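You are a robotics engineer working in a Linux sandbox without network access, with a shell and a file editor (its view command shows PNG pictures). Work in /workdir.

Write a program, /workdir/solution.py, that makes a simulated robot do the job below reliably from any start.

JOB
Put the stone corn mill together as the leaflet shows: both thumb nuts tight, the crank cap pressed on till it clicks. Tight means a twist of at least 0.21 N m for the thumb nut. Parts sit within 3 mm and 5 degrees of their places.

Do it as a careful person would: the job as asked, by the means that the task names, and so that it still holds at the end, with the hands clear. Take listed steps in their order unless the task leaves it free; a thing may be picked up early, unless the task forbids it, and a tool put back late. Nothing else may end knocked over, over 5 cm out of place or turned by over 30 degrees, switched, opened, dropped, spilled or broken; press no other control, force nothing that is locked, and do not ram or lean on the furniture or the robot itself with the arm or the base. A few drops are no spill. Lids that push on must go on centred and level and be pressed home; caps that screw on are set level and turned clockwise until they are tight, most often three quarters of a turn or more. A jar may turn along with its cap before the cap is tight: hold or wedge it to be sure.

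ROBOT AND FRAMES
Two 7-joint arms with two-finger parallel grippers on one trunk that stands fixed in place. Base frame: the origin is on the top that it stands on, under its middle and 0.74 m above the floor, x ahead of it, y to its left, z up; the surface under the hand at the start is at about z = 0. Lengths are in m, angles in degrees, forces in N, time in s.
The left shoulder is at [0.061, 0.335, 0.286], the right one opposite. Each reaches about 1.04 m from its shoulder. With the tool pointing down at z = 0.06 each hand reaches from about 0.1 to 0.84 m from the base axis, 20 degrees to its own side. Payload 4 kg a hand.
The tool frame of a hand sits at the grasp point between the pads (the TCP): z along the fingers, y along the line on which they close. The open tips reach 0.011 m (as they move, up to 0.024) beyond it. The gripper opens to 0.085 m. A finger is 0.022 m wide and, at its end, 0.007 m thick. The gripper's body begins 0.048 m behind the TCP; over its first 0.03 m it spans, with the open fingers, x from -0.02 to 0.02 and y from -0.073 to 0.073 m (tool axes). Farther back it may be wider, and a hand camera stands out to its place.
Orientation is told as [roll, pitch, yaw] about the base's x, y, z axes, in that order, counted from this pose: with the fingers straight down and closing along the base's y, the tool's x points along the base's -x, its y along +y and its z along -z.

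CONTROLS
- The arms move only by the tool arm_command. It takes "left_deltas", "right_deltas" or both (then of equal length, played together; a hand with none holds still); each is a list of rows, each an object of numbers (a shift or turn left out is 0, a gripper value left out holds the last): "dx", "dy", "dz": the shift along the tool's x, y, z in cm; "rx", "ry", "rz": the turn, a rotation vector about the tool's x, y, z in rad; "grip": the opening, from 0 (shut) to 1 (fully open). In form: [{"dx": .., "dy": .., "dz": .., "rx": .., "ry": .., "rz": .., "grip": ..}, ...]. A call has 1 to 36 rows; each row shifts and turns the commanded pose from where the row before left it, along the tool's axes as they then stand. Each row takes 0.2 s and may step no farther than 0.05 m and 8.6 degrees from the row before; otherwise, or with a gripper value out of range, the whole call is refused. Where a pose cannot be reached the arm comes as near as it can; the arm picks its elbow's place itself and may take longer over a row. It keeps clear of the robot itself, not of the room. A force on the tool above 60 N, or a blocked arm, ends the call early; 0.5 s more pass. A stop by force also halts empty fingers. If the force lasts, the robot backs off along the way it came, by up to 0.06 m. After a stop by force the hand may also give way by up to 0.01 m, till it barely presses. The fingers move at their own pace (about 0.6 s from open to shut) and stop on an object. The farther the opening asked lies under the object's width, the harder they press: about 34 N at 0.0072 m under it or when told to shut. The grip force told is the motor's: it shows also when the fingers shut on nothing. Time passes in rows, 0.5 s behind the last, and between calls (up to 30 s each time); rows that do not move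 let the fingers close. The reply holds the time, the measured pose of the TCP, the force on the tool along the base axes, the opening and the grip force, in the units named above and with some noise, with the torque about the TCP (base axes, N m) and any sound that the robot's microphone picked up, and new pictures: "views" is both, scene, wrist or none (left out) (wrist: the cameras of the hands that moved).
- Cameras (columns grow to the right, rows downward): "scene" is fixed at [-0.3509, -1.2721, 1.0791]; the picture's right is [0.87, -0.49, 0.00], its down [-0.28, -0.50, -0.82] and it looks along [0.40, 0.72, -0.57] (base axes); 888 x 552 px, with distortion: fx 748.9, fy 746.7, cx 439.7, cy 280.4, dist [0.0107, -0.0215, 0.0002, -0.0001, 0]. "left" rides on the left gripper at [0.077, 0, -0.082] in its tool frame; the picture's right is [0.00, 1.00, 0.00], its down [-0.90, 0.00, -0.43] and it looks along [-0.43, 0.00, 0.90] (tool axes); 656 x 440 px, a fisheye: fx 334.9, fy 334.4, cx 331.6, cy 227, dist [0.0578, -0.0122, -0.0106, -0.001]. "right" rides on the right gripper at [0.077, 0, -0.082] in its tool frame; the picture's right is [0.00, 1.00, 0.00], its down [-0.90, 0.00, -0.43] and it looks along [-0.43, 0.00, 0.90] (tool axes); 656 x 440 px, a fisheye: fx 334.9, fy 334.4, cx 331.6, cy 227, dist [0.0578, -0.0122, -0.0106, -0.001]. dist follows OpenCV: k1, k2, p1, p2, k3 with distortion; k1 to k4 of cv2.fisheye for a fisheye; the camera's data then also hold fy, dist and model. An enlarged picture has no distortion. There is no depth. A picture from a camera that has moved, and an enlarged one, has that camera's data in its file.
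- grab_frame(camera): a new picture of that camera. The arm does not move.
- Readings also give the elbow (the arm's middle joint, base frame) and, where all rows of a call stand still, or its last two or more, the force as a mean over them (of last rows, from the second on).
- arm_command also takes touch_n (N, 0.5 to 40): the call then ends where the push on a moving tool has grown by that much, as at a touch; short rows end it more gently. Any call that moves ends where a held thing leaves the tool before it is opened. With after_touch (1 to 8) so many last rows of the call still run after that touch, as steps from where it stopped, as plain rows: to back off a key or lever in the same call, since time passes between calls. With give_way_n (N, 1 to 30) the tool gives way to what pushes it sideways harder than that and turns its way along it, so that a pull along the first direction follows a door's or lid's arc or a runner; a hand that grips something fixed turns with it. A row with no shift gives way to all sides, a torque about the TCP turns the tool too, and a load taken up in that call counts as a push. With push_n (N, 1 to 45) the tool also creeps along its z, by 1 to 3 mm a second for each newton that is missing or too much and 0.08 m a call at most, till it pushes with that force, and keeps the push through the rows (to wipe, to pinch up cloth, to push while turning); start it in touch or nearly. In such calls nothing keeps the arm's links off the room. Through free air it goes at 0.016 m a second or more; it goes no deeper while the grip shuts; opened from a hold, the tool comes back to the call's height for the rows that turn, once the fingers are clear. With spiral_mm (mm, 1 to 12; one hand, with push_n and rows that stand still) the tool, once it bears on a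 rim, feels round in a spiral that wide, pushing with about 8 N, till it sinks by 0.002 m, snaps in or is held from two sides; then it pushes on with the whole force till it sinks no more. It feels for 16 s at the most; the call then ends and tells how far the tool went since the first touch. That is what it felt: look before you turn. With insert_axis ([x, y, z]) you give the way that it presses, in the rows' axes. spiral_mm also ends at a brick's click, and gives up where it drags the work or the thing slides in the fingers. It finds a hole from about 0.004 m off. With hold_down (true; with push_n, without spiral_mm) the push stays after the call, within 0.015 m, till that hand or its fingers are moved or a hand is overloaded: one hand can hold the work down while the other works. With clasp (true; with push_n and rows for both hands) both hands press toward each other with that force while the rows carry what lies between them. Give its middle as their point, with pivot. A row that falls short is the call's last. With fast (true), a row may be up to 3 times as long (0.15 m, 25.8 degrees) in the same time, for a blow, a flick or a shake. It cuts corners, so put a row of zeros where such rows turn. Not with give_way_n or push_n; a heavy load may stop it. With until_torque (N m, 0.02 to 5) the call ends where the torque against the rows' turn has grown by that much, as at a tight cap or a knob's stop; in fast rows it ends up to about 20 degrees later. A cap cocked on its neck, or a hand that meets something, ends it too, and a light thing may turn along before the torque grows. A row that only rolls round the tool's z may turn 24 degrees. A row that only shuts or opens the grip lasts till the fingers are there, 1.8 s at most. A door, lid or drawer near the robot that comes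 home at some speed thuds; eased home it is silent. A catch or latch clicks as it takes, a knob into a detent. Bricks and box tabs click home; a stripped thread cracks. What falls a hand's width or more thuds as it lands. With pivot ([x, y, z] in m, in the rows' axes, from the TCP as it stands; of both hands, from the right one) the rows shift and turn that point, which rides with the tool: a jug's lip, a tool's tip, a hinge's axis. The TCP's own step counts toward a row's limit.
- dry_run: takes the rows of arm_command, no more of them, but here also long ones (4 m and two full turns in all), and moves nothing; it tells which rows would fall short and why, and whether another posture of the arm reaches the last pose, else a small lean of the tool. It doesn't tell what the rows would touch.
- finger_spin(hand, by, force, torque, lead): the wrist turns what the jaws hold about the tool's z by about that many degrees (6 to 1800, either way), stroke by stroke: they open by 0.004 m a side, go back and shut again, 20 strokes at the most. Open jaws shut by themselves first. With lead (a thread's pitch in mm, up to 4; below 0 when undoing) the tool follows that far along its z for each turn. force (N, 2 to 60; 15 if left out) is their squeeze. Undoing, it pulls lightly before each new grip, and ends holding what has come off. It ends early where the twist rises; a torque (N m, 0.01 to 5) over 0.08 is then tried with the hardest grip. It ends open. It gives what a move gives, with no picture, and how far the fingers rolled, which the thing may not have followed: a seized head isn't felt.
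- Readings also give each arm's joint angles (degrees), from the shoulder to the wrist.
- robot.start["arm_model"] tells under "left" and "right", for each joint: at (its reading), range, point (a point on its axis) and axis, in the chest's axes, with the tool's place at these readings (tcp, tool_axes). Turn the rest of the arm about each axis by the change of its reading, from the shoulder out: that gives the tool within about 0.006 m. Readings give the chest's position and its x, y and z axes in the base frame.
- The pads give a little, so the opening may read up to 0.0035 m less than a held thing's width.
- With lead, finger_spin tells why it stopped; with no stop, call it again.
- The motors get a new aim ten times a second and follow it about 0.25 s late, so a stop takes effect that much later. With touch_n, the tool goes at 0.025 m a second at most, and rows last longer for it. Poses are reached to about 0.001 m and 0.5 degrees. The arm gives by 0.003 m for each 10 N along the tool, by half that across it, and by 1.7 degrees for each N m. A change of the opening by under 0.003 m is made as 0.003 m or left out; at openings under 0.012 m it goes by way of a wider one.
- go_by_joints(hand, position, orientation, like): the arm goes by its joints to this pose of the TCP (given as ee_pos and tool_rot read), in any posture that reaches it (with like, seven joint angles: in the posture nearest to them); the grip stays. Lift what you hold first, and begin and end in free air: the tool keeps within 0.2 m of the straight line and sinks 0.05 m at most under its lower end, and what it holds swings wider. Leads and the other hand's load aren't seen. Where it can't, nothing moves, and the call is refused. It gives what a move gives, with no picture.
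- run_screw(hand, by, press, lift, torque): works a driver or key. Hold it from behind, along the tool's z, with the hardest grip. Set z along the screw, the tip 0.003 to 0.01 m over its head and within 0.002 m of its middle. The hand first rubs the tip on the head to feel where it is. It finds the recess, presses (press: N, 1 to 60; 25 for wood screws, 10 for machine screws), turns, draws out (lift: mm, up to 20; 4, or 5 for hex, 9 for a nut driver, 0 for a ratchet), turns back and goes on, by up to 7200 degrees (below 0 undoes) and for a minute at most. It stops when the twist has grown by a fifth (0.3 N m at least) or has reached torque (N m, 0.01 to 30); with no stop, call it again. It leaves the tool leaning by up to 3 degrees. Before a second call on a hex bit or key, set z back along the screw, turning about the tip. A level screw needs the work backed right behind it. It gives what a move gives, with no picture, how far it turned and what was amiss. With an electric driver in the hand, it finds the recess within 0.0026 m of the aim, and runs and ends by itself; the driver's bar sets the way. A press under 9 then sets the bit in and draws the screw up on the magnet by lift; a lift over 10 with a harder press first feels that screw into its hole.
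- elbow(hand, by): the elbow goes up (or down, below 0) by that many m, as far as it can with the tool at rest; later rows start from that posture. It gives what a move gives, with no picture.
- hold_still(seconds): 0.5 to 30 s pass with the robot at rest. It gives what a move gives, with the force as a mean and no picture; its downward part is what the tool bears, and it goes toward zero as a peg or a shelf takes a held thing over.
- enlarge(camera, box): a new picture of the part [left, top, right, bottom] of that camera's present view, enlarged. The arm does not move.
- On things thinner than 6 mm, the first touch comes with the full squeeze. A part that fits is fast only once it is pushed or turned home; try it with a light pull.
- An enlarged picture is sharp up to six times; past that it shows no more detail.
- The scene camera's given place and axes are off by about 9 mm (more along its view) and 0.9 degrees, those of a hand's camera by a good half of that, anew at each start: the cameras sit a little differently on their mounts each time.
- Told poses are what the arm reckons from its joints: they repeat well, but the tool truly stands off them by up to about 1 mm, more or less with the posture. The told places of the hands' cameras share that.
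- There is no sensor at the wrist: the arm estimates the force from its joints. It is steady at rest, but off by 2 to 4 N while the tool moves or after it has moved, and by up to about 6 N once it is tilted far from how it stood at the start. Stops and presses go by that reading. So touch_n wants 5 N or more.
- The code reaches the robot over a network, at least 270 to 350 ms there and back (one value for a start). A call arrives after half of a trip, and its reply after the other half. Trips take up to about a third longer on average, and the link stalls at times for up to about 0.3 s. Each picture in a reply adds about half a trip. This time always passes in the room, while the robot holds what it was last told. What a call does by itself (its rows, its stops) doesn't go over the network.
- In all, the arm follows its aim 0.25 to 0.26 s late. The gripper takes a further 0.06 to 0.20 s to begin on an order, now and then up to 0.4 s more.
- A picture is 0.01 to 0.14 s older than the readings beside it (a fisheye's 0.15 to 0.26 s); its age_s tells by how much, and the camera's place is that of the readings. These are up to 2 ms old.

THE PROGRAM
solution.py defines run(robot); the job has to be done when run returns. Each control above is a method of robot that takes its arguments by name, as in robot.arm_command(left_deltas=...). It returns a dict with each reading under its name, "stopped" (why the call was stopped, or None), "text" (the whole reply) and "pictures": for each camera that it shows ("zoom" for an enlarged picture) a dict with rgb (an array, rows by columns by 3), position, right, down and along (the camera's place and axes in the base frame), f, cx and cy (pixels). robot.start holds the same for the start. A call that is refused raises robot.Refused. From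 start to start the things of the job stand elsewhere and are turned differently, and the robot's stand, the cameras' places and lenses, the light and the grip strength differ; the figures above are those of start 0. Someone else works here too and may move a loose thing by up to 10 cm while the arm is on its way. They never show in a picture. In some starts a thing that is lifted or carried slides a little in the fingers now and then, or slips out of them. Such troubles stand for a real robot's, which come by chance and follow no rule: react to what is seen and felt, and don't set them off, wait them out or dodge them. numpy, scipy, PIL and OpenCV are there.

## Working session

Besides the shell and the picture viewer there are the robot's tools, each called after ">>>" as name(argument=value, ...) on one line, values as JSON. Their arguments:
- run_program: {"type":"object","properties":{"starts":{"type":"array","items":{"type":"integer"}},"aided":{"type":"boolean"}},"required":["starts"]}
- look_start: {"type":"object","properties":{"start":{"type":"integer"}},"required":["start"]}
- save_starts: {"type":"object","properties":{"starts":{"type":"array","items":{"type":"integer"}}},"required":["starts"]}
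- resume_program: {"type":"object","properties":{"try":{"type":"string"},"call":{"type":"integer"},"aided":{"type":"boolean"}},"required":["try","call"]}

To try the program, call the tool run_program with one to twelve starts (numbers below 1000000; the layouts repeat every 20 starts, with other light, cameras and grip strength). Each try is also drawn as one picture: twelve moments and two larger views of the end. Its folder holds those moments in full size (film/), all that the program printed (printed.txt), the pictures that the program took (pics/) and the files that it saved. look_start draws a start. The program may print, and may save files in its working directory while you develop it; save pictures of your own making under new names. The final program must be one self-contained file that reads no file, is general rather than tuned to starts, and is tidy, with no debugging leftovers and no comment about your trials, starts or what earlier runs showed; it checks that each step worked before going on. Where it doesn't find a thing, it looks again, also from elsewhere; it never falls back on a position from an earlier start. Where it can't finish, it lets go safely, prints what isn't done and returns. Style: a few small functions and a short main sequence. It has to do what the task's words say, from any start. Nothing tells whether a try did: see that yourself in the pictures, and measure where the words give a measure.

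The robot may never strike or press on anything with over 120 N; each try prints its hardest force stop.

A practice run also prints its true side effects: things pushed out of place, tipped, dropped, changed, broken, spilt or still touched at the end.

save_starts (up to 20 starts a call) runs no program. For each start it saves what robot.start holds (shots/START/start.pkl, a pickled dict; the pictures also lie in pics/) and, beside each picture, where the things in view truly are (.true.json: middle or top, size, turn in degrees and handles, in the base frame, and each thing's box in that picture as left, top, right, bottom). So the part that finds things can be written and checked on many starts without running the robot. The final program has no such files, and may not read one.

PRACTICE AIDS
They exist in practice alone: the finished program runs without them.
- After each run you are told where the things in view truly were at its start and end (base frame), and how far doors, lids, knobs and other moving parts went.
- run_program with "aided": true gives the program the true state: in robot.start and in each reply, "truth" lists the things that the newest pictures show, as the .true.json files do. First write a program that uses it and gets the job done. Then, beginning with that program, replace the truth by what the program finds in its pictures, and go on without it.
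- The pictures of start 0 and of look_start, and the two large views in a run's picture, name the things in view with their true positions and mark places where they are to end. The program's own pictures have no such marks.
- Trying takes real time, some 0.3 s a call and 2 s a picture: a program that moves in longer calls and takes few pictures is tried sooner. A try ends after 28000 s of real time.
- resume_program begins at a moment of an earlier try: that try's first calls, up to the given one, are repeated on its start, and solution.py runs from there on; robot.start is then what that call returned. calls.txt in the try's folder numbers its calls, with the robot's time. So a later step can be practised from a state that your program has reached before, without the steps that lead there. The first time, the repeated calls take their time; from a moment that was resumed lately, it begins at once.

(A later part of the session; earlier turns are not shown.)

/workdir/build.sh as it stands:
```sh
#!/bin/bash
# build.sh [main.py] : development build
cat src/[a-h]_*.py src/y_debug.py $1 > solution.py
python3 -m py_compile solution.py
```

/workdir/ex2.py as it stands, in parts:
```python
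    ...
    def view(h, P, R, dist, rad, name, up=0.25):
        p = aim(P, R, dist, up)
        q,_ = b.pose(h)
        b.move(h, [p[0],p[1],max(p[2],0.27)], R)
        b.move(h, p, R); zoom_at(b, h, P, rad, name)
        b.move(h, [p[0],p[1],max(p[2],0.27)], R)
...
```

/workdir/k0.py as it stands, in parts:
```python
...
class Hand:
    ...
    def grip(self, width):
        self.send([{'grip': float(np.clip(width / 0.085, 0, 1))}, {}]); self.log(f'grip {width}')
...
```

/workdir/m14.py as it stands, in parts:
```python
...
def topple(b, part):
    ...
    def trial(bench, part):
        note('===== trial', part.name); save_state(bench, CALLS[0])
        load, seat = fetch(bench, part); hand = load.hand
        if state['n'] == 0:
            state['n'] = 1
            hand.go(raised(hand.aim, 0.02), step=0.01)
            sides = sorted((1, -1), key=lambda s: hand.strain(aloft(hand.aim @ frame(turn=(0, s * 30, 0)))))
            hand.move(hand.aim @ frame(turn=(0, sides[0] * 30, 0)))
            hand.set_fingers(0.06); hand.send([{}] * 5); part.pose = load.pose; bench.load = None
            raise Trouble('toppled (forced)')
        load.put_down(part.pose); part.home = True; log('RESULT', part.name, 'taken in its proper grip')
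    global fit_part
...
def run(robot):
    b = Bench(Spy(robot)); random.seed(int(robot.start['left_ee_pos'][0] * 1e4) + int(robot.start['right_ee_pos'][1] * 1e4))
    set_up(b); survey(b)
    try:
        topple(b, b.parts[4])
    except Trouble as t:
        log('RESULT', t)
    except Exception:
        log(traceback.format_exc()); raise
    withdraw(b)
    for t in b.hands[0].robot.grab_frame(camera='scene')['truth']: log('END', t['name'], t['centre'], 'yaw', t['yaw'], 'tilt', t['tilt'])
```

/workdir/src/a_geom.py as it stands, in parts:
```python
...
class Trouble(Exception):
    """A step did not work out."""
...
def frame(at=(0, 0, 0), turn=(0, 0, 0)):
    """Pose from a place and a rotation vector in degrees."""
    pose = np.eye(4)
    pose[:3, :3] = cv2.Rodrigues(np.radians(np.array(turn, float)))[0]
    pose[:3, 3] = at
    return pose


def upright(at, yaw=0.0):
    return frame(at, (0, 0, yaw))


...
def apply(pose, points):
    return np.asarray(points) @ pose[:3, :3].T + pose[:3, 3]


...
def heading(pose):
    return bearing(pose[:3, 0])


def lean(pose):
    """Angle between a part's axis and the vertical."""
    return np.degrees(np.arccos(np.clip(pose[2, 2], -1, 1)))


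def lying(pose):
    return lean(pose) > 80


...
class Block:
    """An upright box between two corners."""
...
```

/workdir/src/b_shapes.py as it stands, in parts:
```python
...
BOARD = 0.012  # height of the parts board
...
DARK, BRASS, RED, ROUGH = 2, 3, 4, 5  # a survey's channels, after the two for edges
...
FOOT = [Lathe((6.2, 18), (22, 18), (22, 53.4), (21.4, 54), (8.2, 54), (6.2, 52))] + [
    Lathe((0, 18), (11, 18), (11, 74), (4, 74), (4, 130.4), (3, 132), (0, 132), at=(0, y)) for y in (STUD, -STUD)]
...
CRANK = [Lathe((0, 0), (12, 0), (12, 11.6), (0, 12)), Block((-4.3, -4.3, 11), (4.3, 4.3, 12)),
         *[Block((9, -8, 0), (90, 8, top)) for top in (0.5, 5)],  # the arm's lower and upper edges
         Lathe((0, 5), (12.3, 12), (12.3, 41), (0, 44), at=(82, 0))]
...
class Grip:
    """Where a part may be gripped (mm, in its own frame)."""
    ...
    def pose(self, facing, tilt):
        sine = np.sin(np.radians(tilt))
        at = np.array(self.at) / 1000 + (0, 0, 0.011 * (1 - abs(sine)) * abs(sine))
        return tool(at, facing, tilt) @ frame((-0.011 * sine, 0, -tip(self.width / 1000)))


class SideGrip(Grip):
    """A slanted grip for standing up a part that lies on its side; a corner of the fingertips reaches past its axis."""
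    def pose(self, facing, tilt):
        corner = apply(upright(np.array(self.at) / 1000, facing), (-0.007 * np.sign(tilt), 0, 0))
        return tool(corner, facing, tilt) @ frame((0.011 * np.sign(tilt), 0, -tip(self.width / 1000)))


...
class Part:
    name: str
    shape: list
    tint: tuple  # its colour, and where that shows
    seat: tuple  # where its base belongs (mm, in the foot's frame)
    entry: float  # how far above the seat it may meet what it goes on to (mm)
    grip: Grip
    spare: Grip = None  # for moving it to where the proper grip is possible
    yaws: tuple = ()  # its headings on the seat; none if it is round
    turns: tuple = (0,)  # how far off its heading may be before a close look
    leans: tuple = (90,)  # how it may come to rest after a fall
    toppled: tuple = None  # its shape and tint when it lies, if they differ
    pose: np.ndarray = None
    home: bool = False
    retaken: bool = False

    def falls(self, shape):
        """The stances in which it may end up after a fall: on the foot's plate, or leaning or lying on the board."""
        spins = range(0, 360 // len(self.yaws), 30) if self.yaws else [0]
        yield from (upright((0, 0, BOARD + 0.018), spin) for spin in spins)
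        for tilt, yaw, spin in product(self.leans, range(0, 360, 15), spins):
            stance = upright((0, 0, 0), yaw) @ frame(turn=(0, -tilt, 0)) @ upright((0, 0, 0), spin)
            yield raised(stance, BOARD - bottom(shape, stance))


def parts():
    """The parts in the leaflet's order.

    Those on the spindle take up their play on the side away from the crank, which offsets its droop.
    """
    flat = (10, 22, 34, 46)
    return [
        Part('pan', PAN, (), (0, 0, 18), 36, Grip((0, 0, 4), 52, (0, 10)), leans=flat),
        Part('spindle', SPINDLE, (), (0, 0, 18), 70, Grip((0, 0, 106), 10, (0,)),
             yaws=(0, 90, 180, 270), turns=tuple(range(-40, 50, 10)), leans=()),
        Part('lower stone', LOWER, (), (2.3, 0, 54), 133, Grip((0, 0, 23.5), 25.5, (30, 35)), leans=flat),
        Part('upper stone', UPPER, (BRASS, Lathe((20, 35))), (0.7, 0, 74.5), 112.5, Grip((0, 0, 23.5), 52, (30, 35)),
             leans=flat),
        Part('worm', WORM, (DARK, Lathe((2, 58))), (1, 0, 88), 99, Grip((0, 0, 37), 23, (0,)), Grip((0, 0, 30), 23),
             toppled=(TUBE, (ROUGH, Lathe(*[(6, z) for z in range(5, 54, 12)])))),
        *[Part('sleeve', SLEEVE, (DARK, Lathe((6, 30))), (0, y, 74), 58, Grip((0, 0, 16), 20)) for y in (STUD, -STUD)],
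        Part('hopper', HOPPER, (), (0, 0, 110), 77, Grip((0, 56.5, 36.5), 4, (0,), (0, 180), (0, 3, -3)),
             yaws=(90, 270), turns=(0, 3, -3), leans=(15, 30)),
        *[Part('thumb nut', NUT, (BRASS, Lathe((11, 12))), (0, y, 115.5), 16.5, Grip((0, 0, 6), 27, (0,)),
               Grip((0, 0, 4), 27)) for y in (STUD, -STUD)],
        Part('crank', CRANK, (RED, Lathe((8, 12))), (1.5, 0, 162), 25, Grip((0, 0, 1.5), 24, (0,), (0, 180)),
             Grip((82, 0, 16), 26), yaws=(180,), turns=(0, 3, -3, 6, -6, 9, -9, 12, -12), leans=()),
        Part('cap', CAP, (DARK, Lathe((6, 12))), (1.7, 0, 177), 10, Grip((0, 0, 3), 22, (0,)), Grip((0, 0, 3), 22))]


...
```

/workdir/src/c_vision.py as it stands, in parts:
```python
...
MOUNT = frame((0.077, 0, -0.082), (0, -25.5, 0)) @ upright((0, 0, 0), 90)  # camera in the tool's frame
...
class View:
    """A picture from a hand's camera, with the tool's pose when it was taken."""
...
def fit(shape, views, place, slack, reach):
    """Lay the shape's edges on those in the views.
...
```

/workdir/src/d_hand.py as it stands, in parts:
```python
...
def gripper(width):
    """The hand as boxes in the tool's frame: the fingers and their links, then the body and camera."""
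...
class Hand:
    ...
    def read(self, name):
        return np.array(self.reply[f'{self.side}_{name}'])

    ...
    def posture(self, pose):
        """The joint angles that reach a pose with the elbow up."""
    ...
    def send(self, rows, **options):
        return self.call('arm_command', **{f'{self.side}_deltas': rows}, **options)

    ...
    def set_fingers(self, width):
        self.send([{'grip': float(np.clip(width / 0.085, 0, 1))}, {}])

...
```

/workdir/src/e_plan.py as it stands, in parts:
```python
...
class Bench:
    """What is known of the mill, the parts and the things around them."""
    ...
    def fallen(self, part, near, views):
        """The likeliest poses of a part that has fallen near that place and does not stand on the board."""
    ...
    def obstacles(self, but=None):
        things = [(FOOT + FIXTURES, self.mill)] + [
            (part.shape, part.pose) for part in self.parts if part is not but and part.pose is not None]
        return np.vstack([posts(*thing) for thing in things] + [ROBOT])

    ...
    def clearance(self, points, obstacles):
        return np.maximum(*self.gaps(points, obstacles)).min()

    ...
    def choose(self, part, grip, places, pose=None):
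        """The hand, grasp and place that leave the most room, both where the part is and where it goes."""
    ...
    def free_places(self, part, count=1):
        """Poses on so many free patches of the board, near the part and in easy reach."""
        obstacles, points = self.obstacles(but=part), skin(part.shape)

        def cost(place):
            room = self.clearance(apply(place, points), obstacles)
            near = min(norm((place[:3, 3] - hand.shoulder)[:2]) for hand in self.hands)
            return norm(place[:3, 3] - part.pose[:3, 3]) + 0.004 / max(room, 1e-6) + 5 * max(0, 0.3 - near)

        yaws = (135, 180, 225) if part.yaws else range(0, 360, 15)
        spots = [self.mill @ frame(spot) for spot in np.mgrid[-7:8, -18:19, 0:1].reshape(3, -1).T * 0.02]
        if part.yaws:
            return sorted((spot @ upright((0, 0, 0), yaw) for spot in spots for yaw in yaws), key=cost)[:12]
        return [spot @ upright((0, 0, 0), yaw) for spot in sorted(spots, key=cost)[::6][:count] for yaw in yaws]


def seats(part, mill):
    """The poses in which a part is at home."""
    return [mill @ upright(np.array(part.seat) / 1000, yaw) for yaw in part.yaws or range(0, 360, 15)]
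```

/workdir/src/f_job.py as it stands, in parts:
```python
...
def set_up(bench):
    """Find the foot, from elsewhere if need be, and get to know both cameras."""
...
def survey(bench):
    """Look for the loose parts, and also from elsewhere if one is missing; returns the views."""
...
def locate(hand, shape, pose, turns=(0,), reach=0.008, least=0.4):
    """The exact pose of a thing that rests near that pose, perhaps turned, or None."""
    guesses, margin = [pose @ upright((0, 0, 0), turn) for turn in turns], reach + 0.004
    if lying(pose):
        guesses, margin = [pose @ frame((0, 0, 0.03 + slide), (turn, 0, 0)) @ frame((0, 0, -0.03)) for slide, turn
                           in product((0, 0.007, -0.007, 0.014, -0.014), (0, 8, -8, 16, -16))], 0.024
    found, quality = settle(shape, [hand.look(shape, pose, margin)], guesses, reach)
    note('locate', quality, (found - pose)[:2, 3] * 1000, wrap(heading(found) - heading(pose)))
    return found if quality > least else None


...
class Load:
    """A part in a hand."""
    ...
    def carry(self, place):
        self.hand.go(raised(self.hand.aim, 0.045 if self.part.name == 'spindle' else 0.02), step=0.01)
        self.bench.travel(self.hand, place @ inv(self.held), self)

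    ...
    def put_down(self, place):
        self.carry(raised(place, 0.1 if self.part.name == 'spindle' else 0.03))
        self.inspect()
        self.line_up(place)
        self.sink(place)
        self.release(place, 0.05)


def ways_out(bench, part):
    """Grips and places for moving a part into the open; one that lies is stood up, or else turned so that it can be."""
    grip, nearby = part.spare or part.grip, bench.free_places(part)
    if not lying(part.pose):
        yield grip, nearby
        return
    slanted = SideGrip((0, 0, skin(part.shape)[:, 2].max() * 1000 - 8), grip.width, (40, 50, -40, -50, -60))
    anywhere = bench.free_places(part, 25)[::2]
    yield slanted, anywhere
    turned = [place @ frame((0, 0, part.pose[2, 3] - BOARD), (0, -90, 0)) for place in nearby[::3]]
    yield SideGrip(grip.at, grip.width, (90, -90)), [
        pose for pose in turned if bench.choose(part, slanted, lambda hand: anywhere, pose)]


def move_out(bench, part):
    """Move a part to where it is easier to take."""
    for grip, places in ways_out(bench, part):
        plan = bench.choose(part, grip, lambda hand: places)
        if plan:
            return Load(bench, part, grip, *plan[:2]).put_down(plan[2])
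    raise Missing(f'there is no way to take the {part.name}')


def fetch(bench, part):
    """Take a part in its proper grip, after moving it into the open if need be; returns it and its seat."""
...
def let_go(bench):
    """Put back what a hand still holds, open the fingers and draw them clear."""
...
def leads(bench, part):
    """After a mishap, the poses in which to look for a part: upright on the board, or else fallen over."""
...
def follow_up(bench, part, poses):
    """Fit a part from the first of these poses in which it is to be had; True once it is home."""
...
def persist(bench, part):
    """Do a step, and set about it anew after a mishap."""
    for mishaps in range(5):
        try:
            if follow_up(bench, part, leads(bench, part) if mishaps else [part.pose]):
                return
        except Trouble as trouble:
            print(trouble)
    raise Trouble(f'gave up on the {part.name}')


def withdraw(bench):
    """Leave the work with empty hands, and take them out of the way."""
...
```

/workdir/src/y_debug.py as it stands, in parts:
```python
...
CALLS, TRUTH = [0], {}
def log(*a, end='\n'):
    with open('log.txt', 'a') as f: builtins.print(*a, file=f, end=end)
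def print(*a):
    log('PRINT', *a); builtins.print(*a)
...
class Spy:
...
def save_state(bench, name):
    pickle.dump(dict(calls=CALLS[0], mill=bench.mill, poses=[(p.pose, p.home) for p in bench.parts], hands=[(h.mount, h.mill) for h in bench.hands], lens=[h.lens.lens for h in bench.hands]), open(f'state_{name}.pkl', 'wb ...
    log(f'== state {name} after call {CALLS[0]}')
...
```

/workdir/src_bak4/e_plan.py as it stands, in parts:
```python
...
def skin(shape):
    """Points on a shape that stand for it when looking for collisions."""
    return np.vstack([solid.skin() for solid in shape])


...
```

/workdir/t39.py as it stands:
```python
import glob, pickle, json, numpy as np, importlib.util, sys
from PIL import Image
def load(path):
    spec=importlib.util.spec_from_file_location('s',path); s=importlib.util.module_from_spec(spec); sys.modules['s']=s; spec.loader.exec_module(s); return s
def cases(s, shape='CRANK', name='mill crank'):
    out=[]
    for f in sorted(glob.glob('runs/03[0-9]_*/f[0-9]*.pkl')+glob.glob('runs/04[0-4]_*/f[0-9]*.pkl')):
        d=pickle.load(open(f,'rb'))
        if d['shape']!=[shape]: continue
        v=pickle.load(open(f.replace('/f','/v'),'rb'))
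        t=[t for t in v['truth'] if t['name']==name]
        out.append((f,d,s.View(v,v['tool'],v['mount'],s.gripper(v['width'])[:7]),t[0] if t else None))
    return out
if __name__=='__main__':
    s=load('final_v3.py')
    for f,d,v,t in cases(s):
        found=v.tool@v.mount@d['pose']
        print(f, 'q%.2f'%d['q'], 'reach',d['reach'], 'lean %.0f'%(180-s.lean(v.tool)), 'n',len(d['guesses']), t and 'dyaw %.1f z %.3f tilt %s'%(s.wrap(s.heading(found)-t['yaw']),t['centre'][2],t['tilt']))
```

```bash
cd /workdir; cp -r src src_bak8; python3 - <<'EOF'
def sub(p, pairs):
    s=open(p).read()
    for a,b in pairs:
        assert s.count(a)==1,(p,a); s=s.replace(a,b)
    open(p,'w').write(s)
sub('src/b_shapes.py',[
("""    leans: tuple = (90,)  # how it may come to rest after a fall
""","""    leans: tuple = (90,)  # how it may come to rest after a fall
    spins: tuple = (0,)  # and how it may then be turned about its own axis
"""),
("""        spins = range(0, 360 // len(self.yaws), 30) if self.yaws else [0]
        yield from (upright((0, 0, BOARD + 0.018), spin) for spin in spins)
        for tilt, yaw, spin in product(self.leans, range(0, 360, 15), spins):
""","""        yield from (upright((0, 0, BOARD + 0.018), yaw) for yaw in (range(0, 360, 15) if self.yaws else [0]))
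        for tilt, yaw, spin in product(self.leans, range(0, 360, 15), self.spins):
"""),
("leans=(15, 30)),","leans=(15, 30), spins=tuple(range(0, 180, 30))),"),
("turns=(0, 3, -3, 6, -6, 9, -9, 12, -12), leans=()),","""turns=(0, 3, -3, 6, -6, 9, -9, 12, -12), spins=(90, 270),
             toppled=(CRANK, (RED, Block((0, -3, 2), (84, 3, 3))))),"""),
])
sub('src/e_plan.py',[("key=cost)[:12]","key=cost)[:12 * count]")])
sub('src/f_job.py',[
("""        guesses, margin = [pose @ frame((0, 0, 0.03 + slide), (turn, 0, 0)) @ frame((0, 0, -0.03)) for slide, turn
                           in product((0, 0.007, -0.007, 0.014, -0.014), (0, 8, -8, 16, -16))], 0.024
""","""        middle, margin = apply(pose, skin(shape)).mean(0), 0.024
        guesses = [upright(middle + slide * pose[:3, 2], turn) @ frame(-middle) @ pose for slide, turn
                   in product((0, 0.007, -0.007, 0.014, -0.014), (0, 5, -5, 10, -10, 15, -15))]
"""),
("""    slanted = SideGrip((0, 0, skin(part.shape)[:, 2].max() * 1000 - 8), grip.width, (40, 50, -40, -50, -60))
    anywhere = bench.free_places(part, 25)[::2]
    yield slanted, anywhere
    turned = [place @ frame((0, 0, part.pose[2, 3] - BOARD), (0, -90, 0)) for place in nearby[::3]]
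    yield SideGrip(grip.at, grip.width, (90, -90)), [
        pose for pose in turned if bench.choose(part, slanted, lambda hand: anywhere, pose)]
""","""    points, obstacles = skin(part.shape), bench.obstacles(but=part)
    length, anywhere = points[:, 2].max() * 1000, bench.free_places(part, 25)[::2]
    slanted = SideGrip((*grip.at[:2], length - 8), grip.width, (40, 50, -40, -50, -60))
    yield slanted, anywhere
    middle, spot = apply(part.pose, points).mean(0), apply(nearby[0], points).mean(0)
    turned = [upright((*spot[:2], middle[2]), turn) @ frame(-middle) @ part.pose for turn in range(0, 360, 45)]
    yield SideGrip((*grip.at[:2], length / 2), grip.width, (90, -90)), [
        pose for pose in turned if bench.clearance(apply(pose, points), obstacles) > 0.004
        and bench.choose(part, slanted, lambda hand: anywhere, pose)]
"""),
])
EOF
cat src/[a-h]_*.py > /tmp/cand.py; cat >> /tmp/cand.py <<'EOF'

def note(*a): print('   ', *[np.round(np.array(x, float), 2).tolist() if not isinstance(x, str) and x is not None else x for x in a])
EOF
cat > t46.py <<'EOF'
from t39 import *
import time,os
s=load('/tmp/cand.py')
from s import *
def V(D,n,mount=MOUNT,w=0.085):
    j=json.load(open(D+n+'.json')); cam=np.eye(4); cam[:3,:3]=Rotation.from_matrix(np.array([j['right'],j['down'],j['along']]).T).as_matrix(); cam[:3,3]=j['position']
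    j['rgb']=np.array(Image.open(D+n+'.png').convert('RGB'))
    return View(j,cam@inv(MOUNT),mount,gripper(w)[:7])
def rebuild(run,foot,cap):
    D=f'runs/{run}/pics/'; names=sorted(f[:-4] for f in os.listdir(D) if f.endswith('.png') and not f.startswith('000'))
    class R: pass
    r=R(); r.start={'pictures':{h:V(D,'000_'+h).lens for h in ('left','right')}}
    for h in ('left','right'): r.start.update({h+'_ee_pos':[0.4,0,0.3],h+'_tool_rot':[0,0,0]})
    b=Bench(r)
    for hand,N in zip(b.hands[::-1],(names[2:13],names[13:24])):
        views=[]; mount=MOUNT; mill=upright((*foot,0.012))
        for g in (N[:1],N[1:3],N[3:6],N[6:8],N[8:]):
            views+=[V(D,n) for n in g]
            values,q=fit(FOOT, views, lambda v, view: inv(view.tool @ mount @ frame(v[:3], v[3:6])) @ mill @ upright((*v[6:8], 0), v[8]), [0.005] * 3 + [0.6] * 3 + [0.01, 0.01, 3], 0.015)
            mount, mill = mount @ frame(values[:3], values[3:6]), mill @ upright((*values[6:8], 0), values[8])
        hand.mount,hand.mill=mount,mill; b.mill=mill; print(hand.side,q)
    for p in b.parts[:10]: p.pose=seats(p,b.mill)[0]; p.home=True
    b.parts[11].pose=upright((*cap,0.012))
    return b,D,names
if __name__=='__main__':
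    run,foot,cap,first,true={'0':('047_start551',(0.372,0.01),(0.228,-0.185),439,((0.324,-0.212),37)),'1':('045_start521',(0.322,-0.09),(0.208,0.007),475,((0.239,-0.344),-81))}[sys.argv[1]]
    b,D,names=rebuild(run,foot,cap); M={h.side:h.mount for h in b.hands}
    N=[n for n in names if int(n[:3])>=first and 'zoom' not in n][:12]
    views=[V(D,n,M[n[4:]]) for n in N]; c=b.parts[10]; t=time.time()
    P=b.fallen(c,np.array(true[0]),views); print('time',time.time()-t,true)
    for p in P: print(apply(p,(0.041,0,0.022)).round(3),round(heading(p)),round(lean(p)),p[2,1].round())
    c.pose=P[0]
    pickle.dump(dict(calls=0,mill=b.mill,poses=[(p.pose,p.home) for p in b.parts],hands=[(h.mount,h.mill) for h in b.hands],lens=[h.lens.lens for h in b.hands]),open(f'/workdir/state_{run}.pkl','wb'))
    Z=[n for n in names if int(n[:3])>=first and 'zoom' in n][0]
    class H:
        def look(h,*a): return V(D,Z,M['right'],0.038)
    t=time.time(); p=locate(H(),CRANK,P[0]); print(Z,time.time()-t,p is not None and (apply(p,(0.041,0,0.022)).round(4),heading(p)))
    t=time.time()
    for g,places in ways_out(b,c):
        pl=b.choose(c,g,lambda h:places); print(g.tilts,len(places),pl and (pl[0].side,'take',pl[0].posture(c.pose@pl[1]).round(),'put',pl[0].posture(pl[2]@pl[1]).round(),pl[2][:3,3].round(3),round(heading(pl[2]))),time.time()-t)
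EOF
(timeout 300 python3 t46.py 0 > /tmp/a.txt 2>&1 & timeout 300 python3 t46.py 1 > /tmp/b.txt 2>&1; wait); cat /tmp/a.txt /tmp/b.txt
```

```text
right 0.7834890719837507
left 0.8399525600024975
    fallen 0.34 0.64 [282.41, -219.34, 24.3] 90.0 -60.35
    fallen 0.28 0.58 [288.72, -228.41, 24.3] 90.0 119.77
    fallen 0.2 0.54 [359.72, -186.34, 24.3] 90.0 117.76
    fallen 0.19 0.49 [358.61, -195.1, 24.3] 90.0 106.79
    fallen 0.19 0.61 [282.09, -204.14, 24.3] 90.0 -75.27
    fallen 0.19 0.57 [351.36, -178.61, 24.3] 90.0 -58.6
    fallen 0.16 0.5 [360.51, -186.43, 24.3] 90.0 -74.04
    fallen 0.13 0.5 [284.9, -216.19, 24.3] 90.0 106.05
    fallen 0.12 0.53 [288.61, -235.24, 24.3] 90.0 -47.52
    fallen 0.11 0.45 [289.63, -227.34, 24.3] 90.0 133.24
    fallen 0.1 0.5 [349.59, -205.32, 30.0] 0.0 -97.24
    fallen 0.1 0.51 [349.05, -173.83, 24.3] 90.0 -46.42
time 18.158369064331055 ((0.324, -0.212), 37)
[ 0.329 -0.218  0.024] 30 90 1.0
[ 0.313 -0.189  0.024] 30 90 -1.0
[ 0.327 -0.215  0.024] 15 90 1.0
    locate 0.58 [-2.96, 0.21] -5.18
456_zoom 4.646742343902588 (array([ 0.3259, -0.2222,  0.0243]), np.float64(24.47568954875601))
(40, 50, -40, -50, -60) 150 ('right', 'take', array([-12.,  54.,   0., 107., -39.,  64., -16.]), 'put', array([ -3.,  54.,   0.,  85., -26.,  75., 153.]), array([ 0.511, -0.15 ,  0.012]), -135) 6.655667304992676
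(90, -90) 3 ('right', 'take', array([ 25.,  32.,   0., 128.,  -0.,  21., -86.]), 'put', array([ 18.,  29.,   0., 136.,  -0.,  15., -33.]), array([ 0.3  , -0.32 ,  0.024]), 75) 7.865440368652344
right 0.8511811403795502
left 0.7760857828952794
    fallen 0.36 0.67 [254.46, -297.75, 24.3] 90.0 -166.72
    fallen 0.25 0.58 [244.19, -301.93, 24.3] 90.0 13.65
    fallen 0.25 0.71 [266.15, -301.92, 24.3] 90.0 -178.73
    fallen 0.19 0.57 [275.19, -377.38, 24.3] 90.0 -165.9
    fallen 0.19 0.54 [263.32, -379.44, 24.3] 90.0 1.68
    fallen 0.19 0.54 [264.17, -378.71, 24.3] 90.0 14.19
    fallen 0.18 0.6 [268.27, -380.5, 24.3] 90.0 -178.09
    fallen 0.17 0.5 [258.55, -301.36, 24.3] 90.0 2.48
    fallen 0.13 0.55 [240.11, -297.45, 24.3] 90.0 -151.07
    fallen 0.13 0.61 [265.37, -311.9, 30.0] 0.0 -102.95
    fallen 0.13 0.48 [245.89, -303.6, 24.3] 90.0 29.2
    fallen 0.12 0.64 [256.92, -299.85, 30.0] 0.0 -80.67
time 18.658541202545166 ((0.239, -0.344), -81)
[ 0.242 -0.343  0.024] -77 90 1.0
[ 0.245 -0.343  0.024] -89 90 1.0
[ 0.275 -0.337  0.024] -76 90 -1.0
    locate 0.6 [0.54, -3.08] -4.71
491_zoom 5.350485324859619 (array([ 0.2394, -0.3447,  0.0243]), np.float64(-81.42905632766147))
(40, 50, -40, -50, -60) 150 None 6.660346031188965
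(90, -90) 1 None 7.674764633178711
```

```bash
cd /workdir; python3 - <<'EOF'
def sub(p, pairs):
    s=open(p).read()
    for a,b in pairs:
        assert s.count(a)==1,(p,a); s=s.replace(a,b)
    open(p,'w').write(s)
sub('src/e_plan.py',[("""        yaws = (135, 180, 225) if part.yaws else range(0, 360, 15)
        spots = [self.mill @ frame(spot) for spot in np.mgrid[-7:8, -18:19, 0:1].reshape(3, -1).T * 0.02]
        if part.yaws:
            return sorted((spot @ upright((0, 0, 0), yaw) for spot in spots for yaw in yaws), key=cost)[:12 * count]
""","""        spots = [self.mill @ frame(spot) for spot in np.mgrid[-7:8, -18:19, 0:1].reshape(3, -1).T * 0.02]
        if part.yaws:
            yaws = range(0, 360, 45) if lying(part.pose) else (135, 180, 225)
            return sorted((spot @ upright((0, 0, 0), yaw) for spot in spots for yaw in yaws), key=cost)[:12 * count]
        yaws = range(0, 360, 15)
""")])
s=open('src/f_job.py').read()
a=s.index('def ways_out'); b=s.index('def move_out')
s=s[:a]+'''def ways_out(bench, part):
    """Grips and places for moving a part into the open; one that lies is stood up, or else turned so that it can be."""
    grip = part.spare or part.grip
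    if not lying(part.pose):
        yield grip, bench.free_places(part)
        return
    points, obstacles, places = skin(part.shape), bench.obstacles(but=part), bench.free_places(part, 25)[::2]
    slanted = SideGrip((*grip.at[:2], points[:, 2].max() * 1000 - 8), grip.width, (40, 50, -40, -50, -60))
    yield slanted, places
    middle, spot = apply(part.pose, points).mean(0), apply(places[0], points).mean(0)
    turned = [upright((*spot[:2], middle[2]), turn) @ frame(-middle) @ part.pose for turn in range(0, 360, 45)]
    yield SideGrip(slanted.at, grip.width, (90, -90)), [
        pose for pose in turned if bench.clearance(apply(pose, points), obstacles) > 0.004
        and bench.choose(part, slanted, lambda hand: places, pose)]


'''+s[b:]
open('src/f_job.py','w').write(s)
EOF
cat > m15.py <<'EOF'

import random
def persist(bench, part):
    for mishaps in range(3):
        try:
            if follow_up(bench, part, leads(bench, part) if mishaps else [part.pose]):
                return
        except Trouble as trouble:
            print(trouble)
    raise Trouble(f'gave up on the {part.name}')
_fit = fit_part
def topple(b, part):
    state = {'n': 0}
    def trial(bench, part):
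        note('===== trial', part.name); save_state(bench, CALLS[0])
        if state['n'] == 0:
            state['n'] = 1
            keep = part.pose; part.pose = keep @ frame(turn=(90, 0, 0)); spots = bench.free_places(part, 10); part.pose = keep
            ob, pts = bench.obstacles(but=part), skin(part.shape); plan = None
            places = [s @ frame((0, 0, 0.014), (r, 0, 0)) for s in spots for r in (50, -50)]
            places = [p for p in places if bench.clearance(apply(p, pts), ob) > 0.02]; random.shuffle(places)
            grip = Grip((82, 0, 26), 26, (25, -25), (90, 270))
            for k in range(0, len(places), 4):
                plan = bench.choose(part, grip, lambda hand: places[k:k + 4])
                if plan: break
            if not plan:
                part.home = True; log('RESULT cannot topple'); return
            load = Load(bench, part, grip, *plan[:2]); hand = load.hand
            load.carry(plan[2])
            hand.set_fingers(0.045); hand.send([{}] * 5); part.pose = load.pose; bench.load = None
            raise Trouble('toppled (forced)')
        load, seat = fetch(bench, part)
        load.put_down(part.pose); part.home = True; log('RESULT', part.name, 'taken in its proper grip')
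    global fit_part
    fit_part = trial
    try: persist(b, part)
    except Trouble as t:
        log('RESULT', t); let_go(b)
    fit_part = _fit; part.home = False
def run(robot):
    b = Bench(Spy(robot)); random.seed(int(robot.start['left_ee_pos'][0] * 1e4) + int(robot.start['right_ee_pos'][1] * 1e4))
    set_up(b); survey(b)
    try:
        topple(b, b.parts[10])
    except Trouble as t:
        log('RESULT', t)
    except Exception:
        log(traceback.format_exc()); raise
    withdraw(b)
    for t in b.hands[0].robot.grab_frame(camera='scene')['truth']: log('END', t['name'], t['centre'], 'yaw', t['yaw'], 'tilt', t['tilt'])
EOF
cat src/[a-h]_*.py > /tmp/cand.py; echo "
def note(*a): pass" >> /tmp/cand.py
cat > t47.py <<'EOF'
from t39 import *
import time,random,re
s=load('/tmp/cand.py')
from s import *
def bench_of(path):
    S=pickle.load(open(path,'rb'))
    class R: pass
    r=R(); r.start={'pictures':dict(zip(('left','right'),S['lens']))}
    for h in ('left','right'): r.start.update({h+'_ee_pos':[0.4,0,0.3],h+'_tool_rot':[0,0,0]})
    b=Bench(r); b.mill=S['mill']
    for p,x in zip(b.parts,S['poses']): p.pose,p.home=x
    for h,x in zip(b.hands,S['hands']): h.mount,h.mill=x
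    return b
if sys.argv[1]=='0':
    b=bench_of('state_047_start551.pkl'); c=b.parts[10]; t=time.time()
    for g,places in ways_out(b,c):
        pl=b.choose(c,g,lambda h:places); print(g.tilts,len(places),pl and (pl[0].side,'take',pl[0].posture(c.pose@pl[1]).round(),'put',pl[0].posture(pl[2]@pl[1]).round(),pl[2][:3,3].round(3),round(heading(pl[2]))),time.time()-t)
else:
  for d in sorted(glob.glob('runs/043_*'))[int(sys.argv[1])-1::2]:
    bench=bench_of(sorted(glob.glob(d+'/state_*.pkl'),key=lambda f:int(re.findall(r'(\d+)\.pkl',f)[0]))[0]); part=bench.parts[10]
    keep = part.pose; part.pose = keep @ frame(turn=(90, 0, 0)); spots = bench.free_places(part, 10); part.pose = keep
    ob, pts = bench.obstacles(but=part), skin(part.shape); plan = None
    places = [s @ frame((0, 0, 0.014), (r, 0, 0)) for s in spots for r in (50, -50)]
    places = [p for p in places if bench.clearance(apply(p, pts), ob) > 0.02]; random.shuffle(places)
    grip = Grip((82, 0, 26), 26, (25, -25), (90, 270))
    for k in range(0, len(places), 4):
        plan = bench.choose(part, grip, lambda hand: places[k:k + 4])
        if plan: break
    print(d,len(places),plan and (plan[0].side,plan[2][:3,3].round(3),round(heading(plan[2]))),flush=True)
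EOF
(timeout 200 python3 t47.py 1 > /tmp/a.txt 2>&1 & (timeout 200 python3 t47.py 0; timeout 150 python3 t47.py 2) > /tmp/b.txt 2>&1; wait); cat /tmp/a.txt /tmp/b.txt; ./build.sh m15.py
```

```text
runs/043_start440 126 ('right', array([ 0.492, -0.16 ,  0.026]), -45)
runs/043_start442 158 ('right', array([ 0.413, -0.22 ,  0.026]), 0)
runs/043_start444 167 ('right', array([ 0.312, -0.36 ,  0.026]), -90)
runs/043_start446 185 ('left', array([ 0.252, -0.12 ,  0.026]), 135)
runs/043_start448 154 None
(40, 50, -40, -50, -60) 150 ('right', 'take', array([ -2.,  41.,   0., 118., -37.,  45., -26.]), 'put', array([  42.,   67.,    0.,   75.,   40.,   88., -153.]), array([ 0.411, -0.23 ,  0.012]), 0) 12.71806526184082
(90, -90) 6 ('right', 'take', array([ 23.,  32.,   0., 128.,  -0.,  21., -83.]), 'put', array([ 13.,  33.,   0., 123.,  -0.,  24., -29.]), array([ 0.361, -0.32 ,  0.024]), 75) 14.686516046524048
runs/043_start441 132 ('right', array([ 0.442, -0.21 ,  0.026]), -45)
runs/043_start443 157 ('left', array([ 0.322, -0.25 ,  0.026]), 90)
runs/043_start445 195 ('right', array([ 0.432, -0.22 ,  0.026]), 0)
runs/043_start447 190 ('right', array([ 0.432, -0.22 ,  0.026]), 0)
runs/043_start449 131 ('right', array([ 0.353, -0.32 ,  0.026]), 90)
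```

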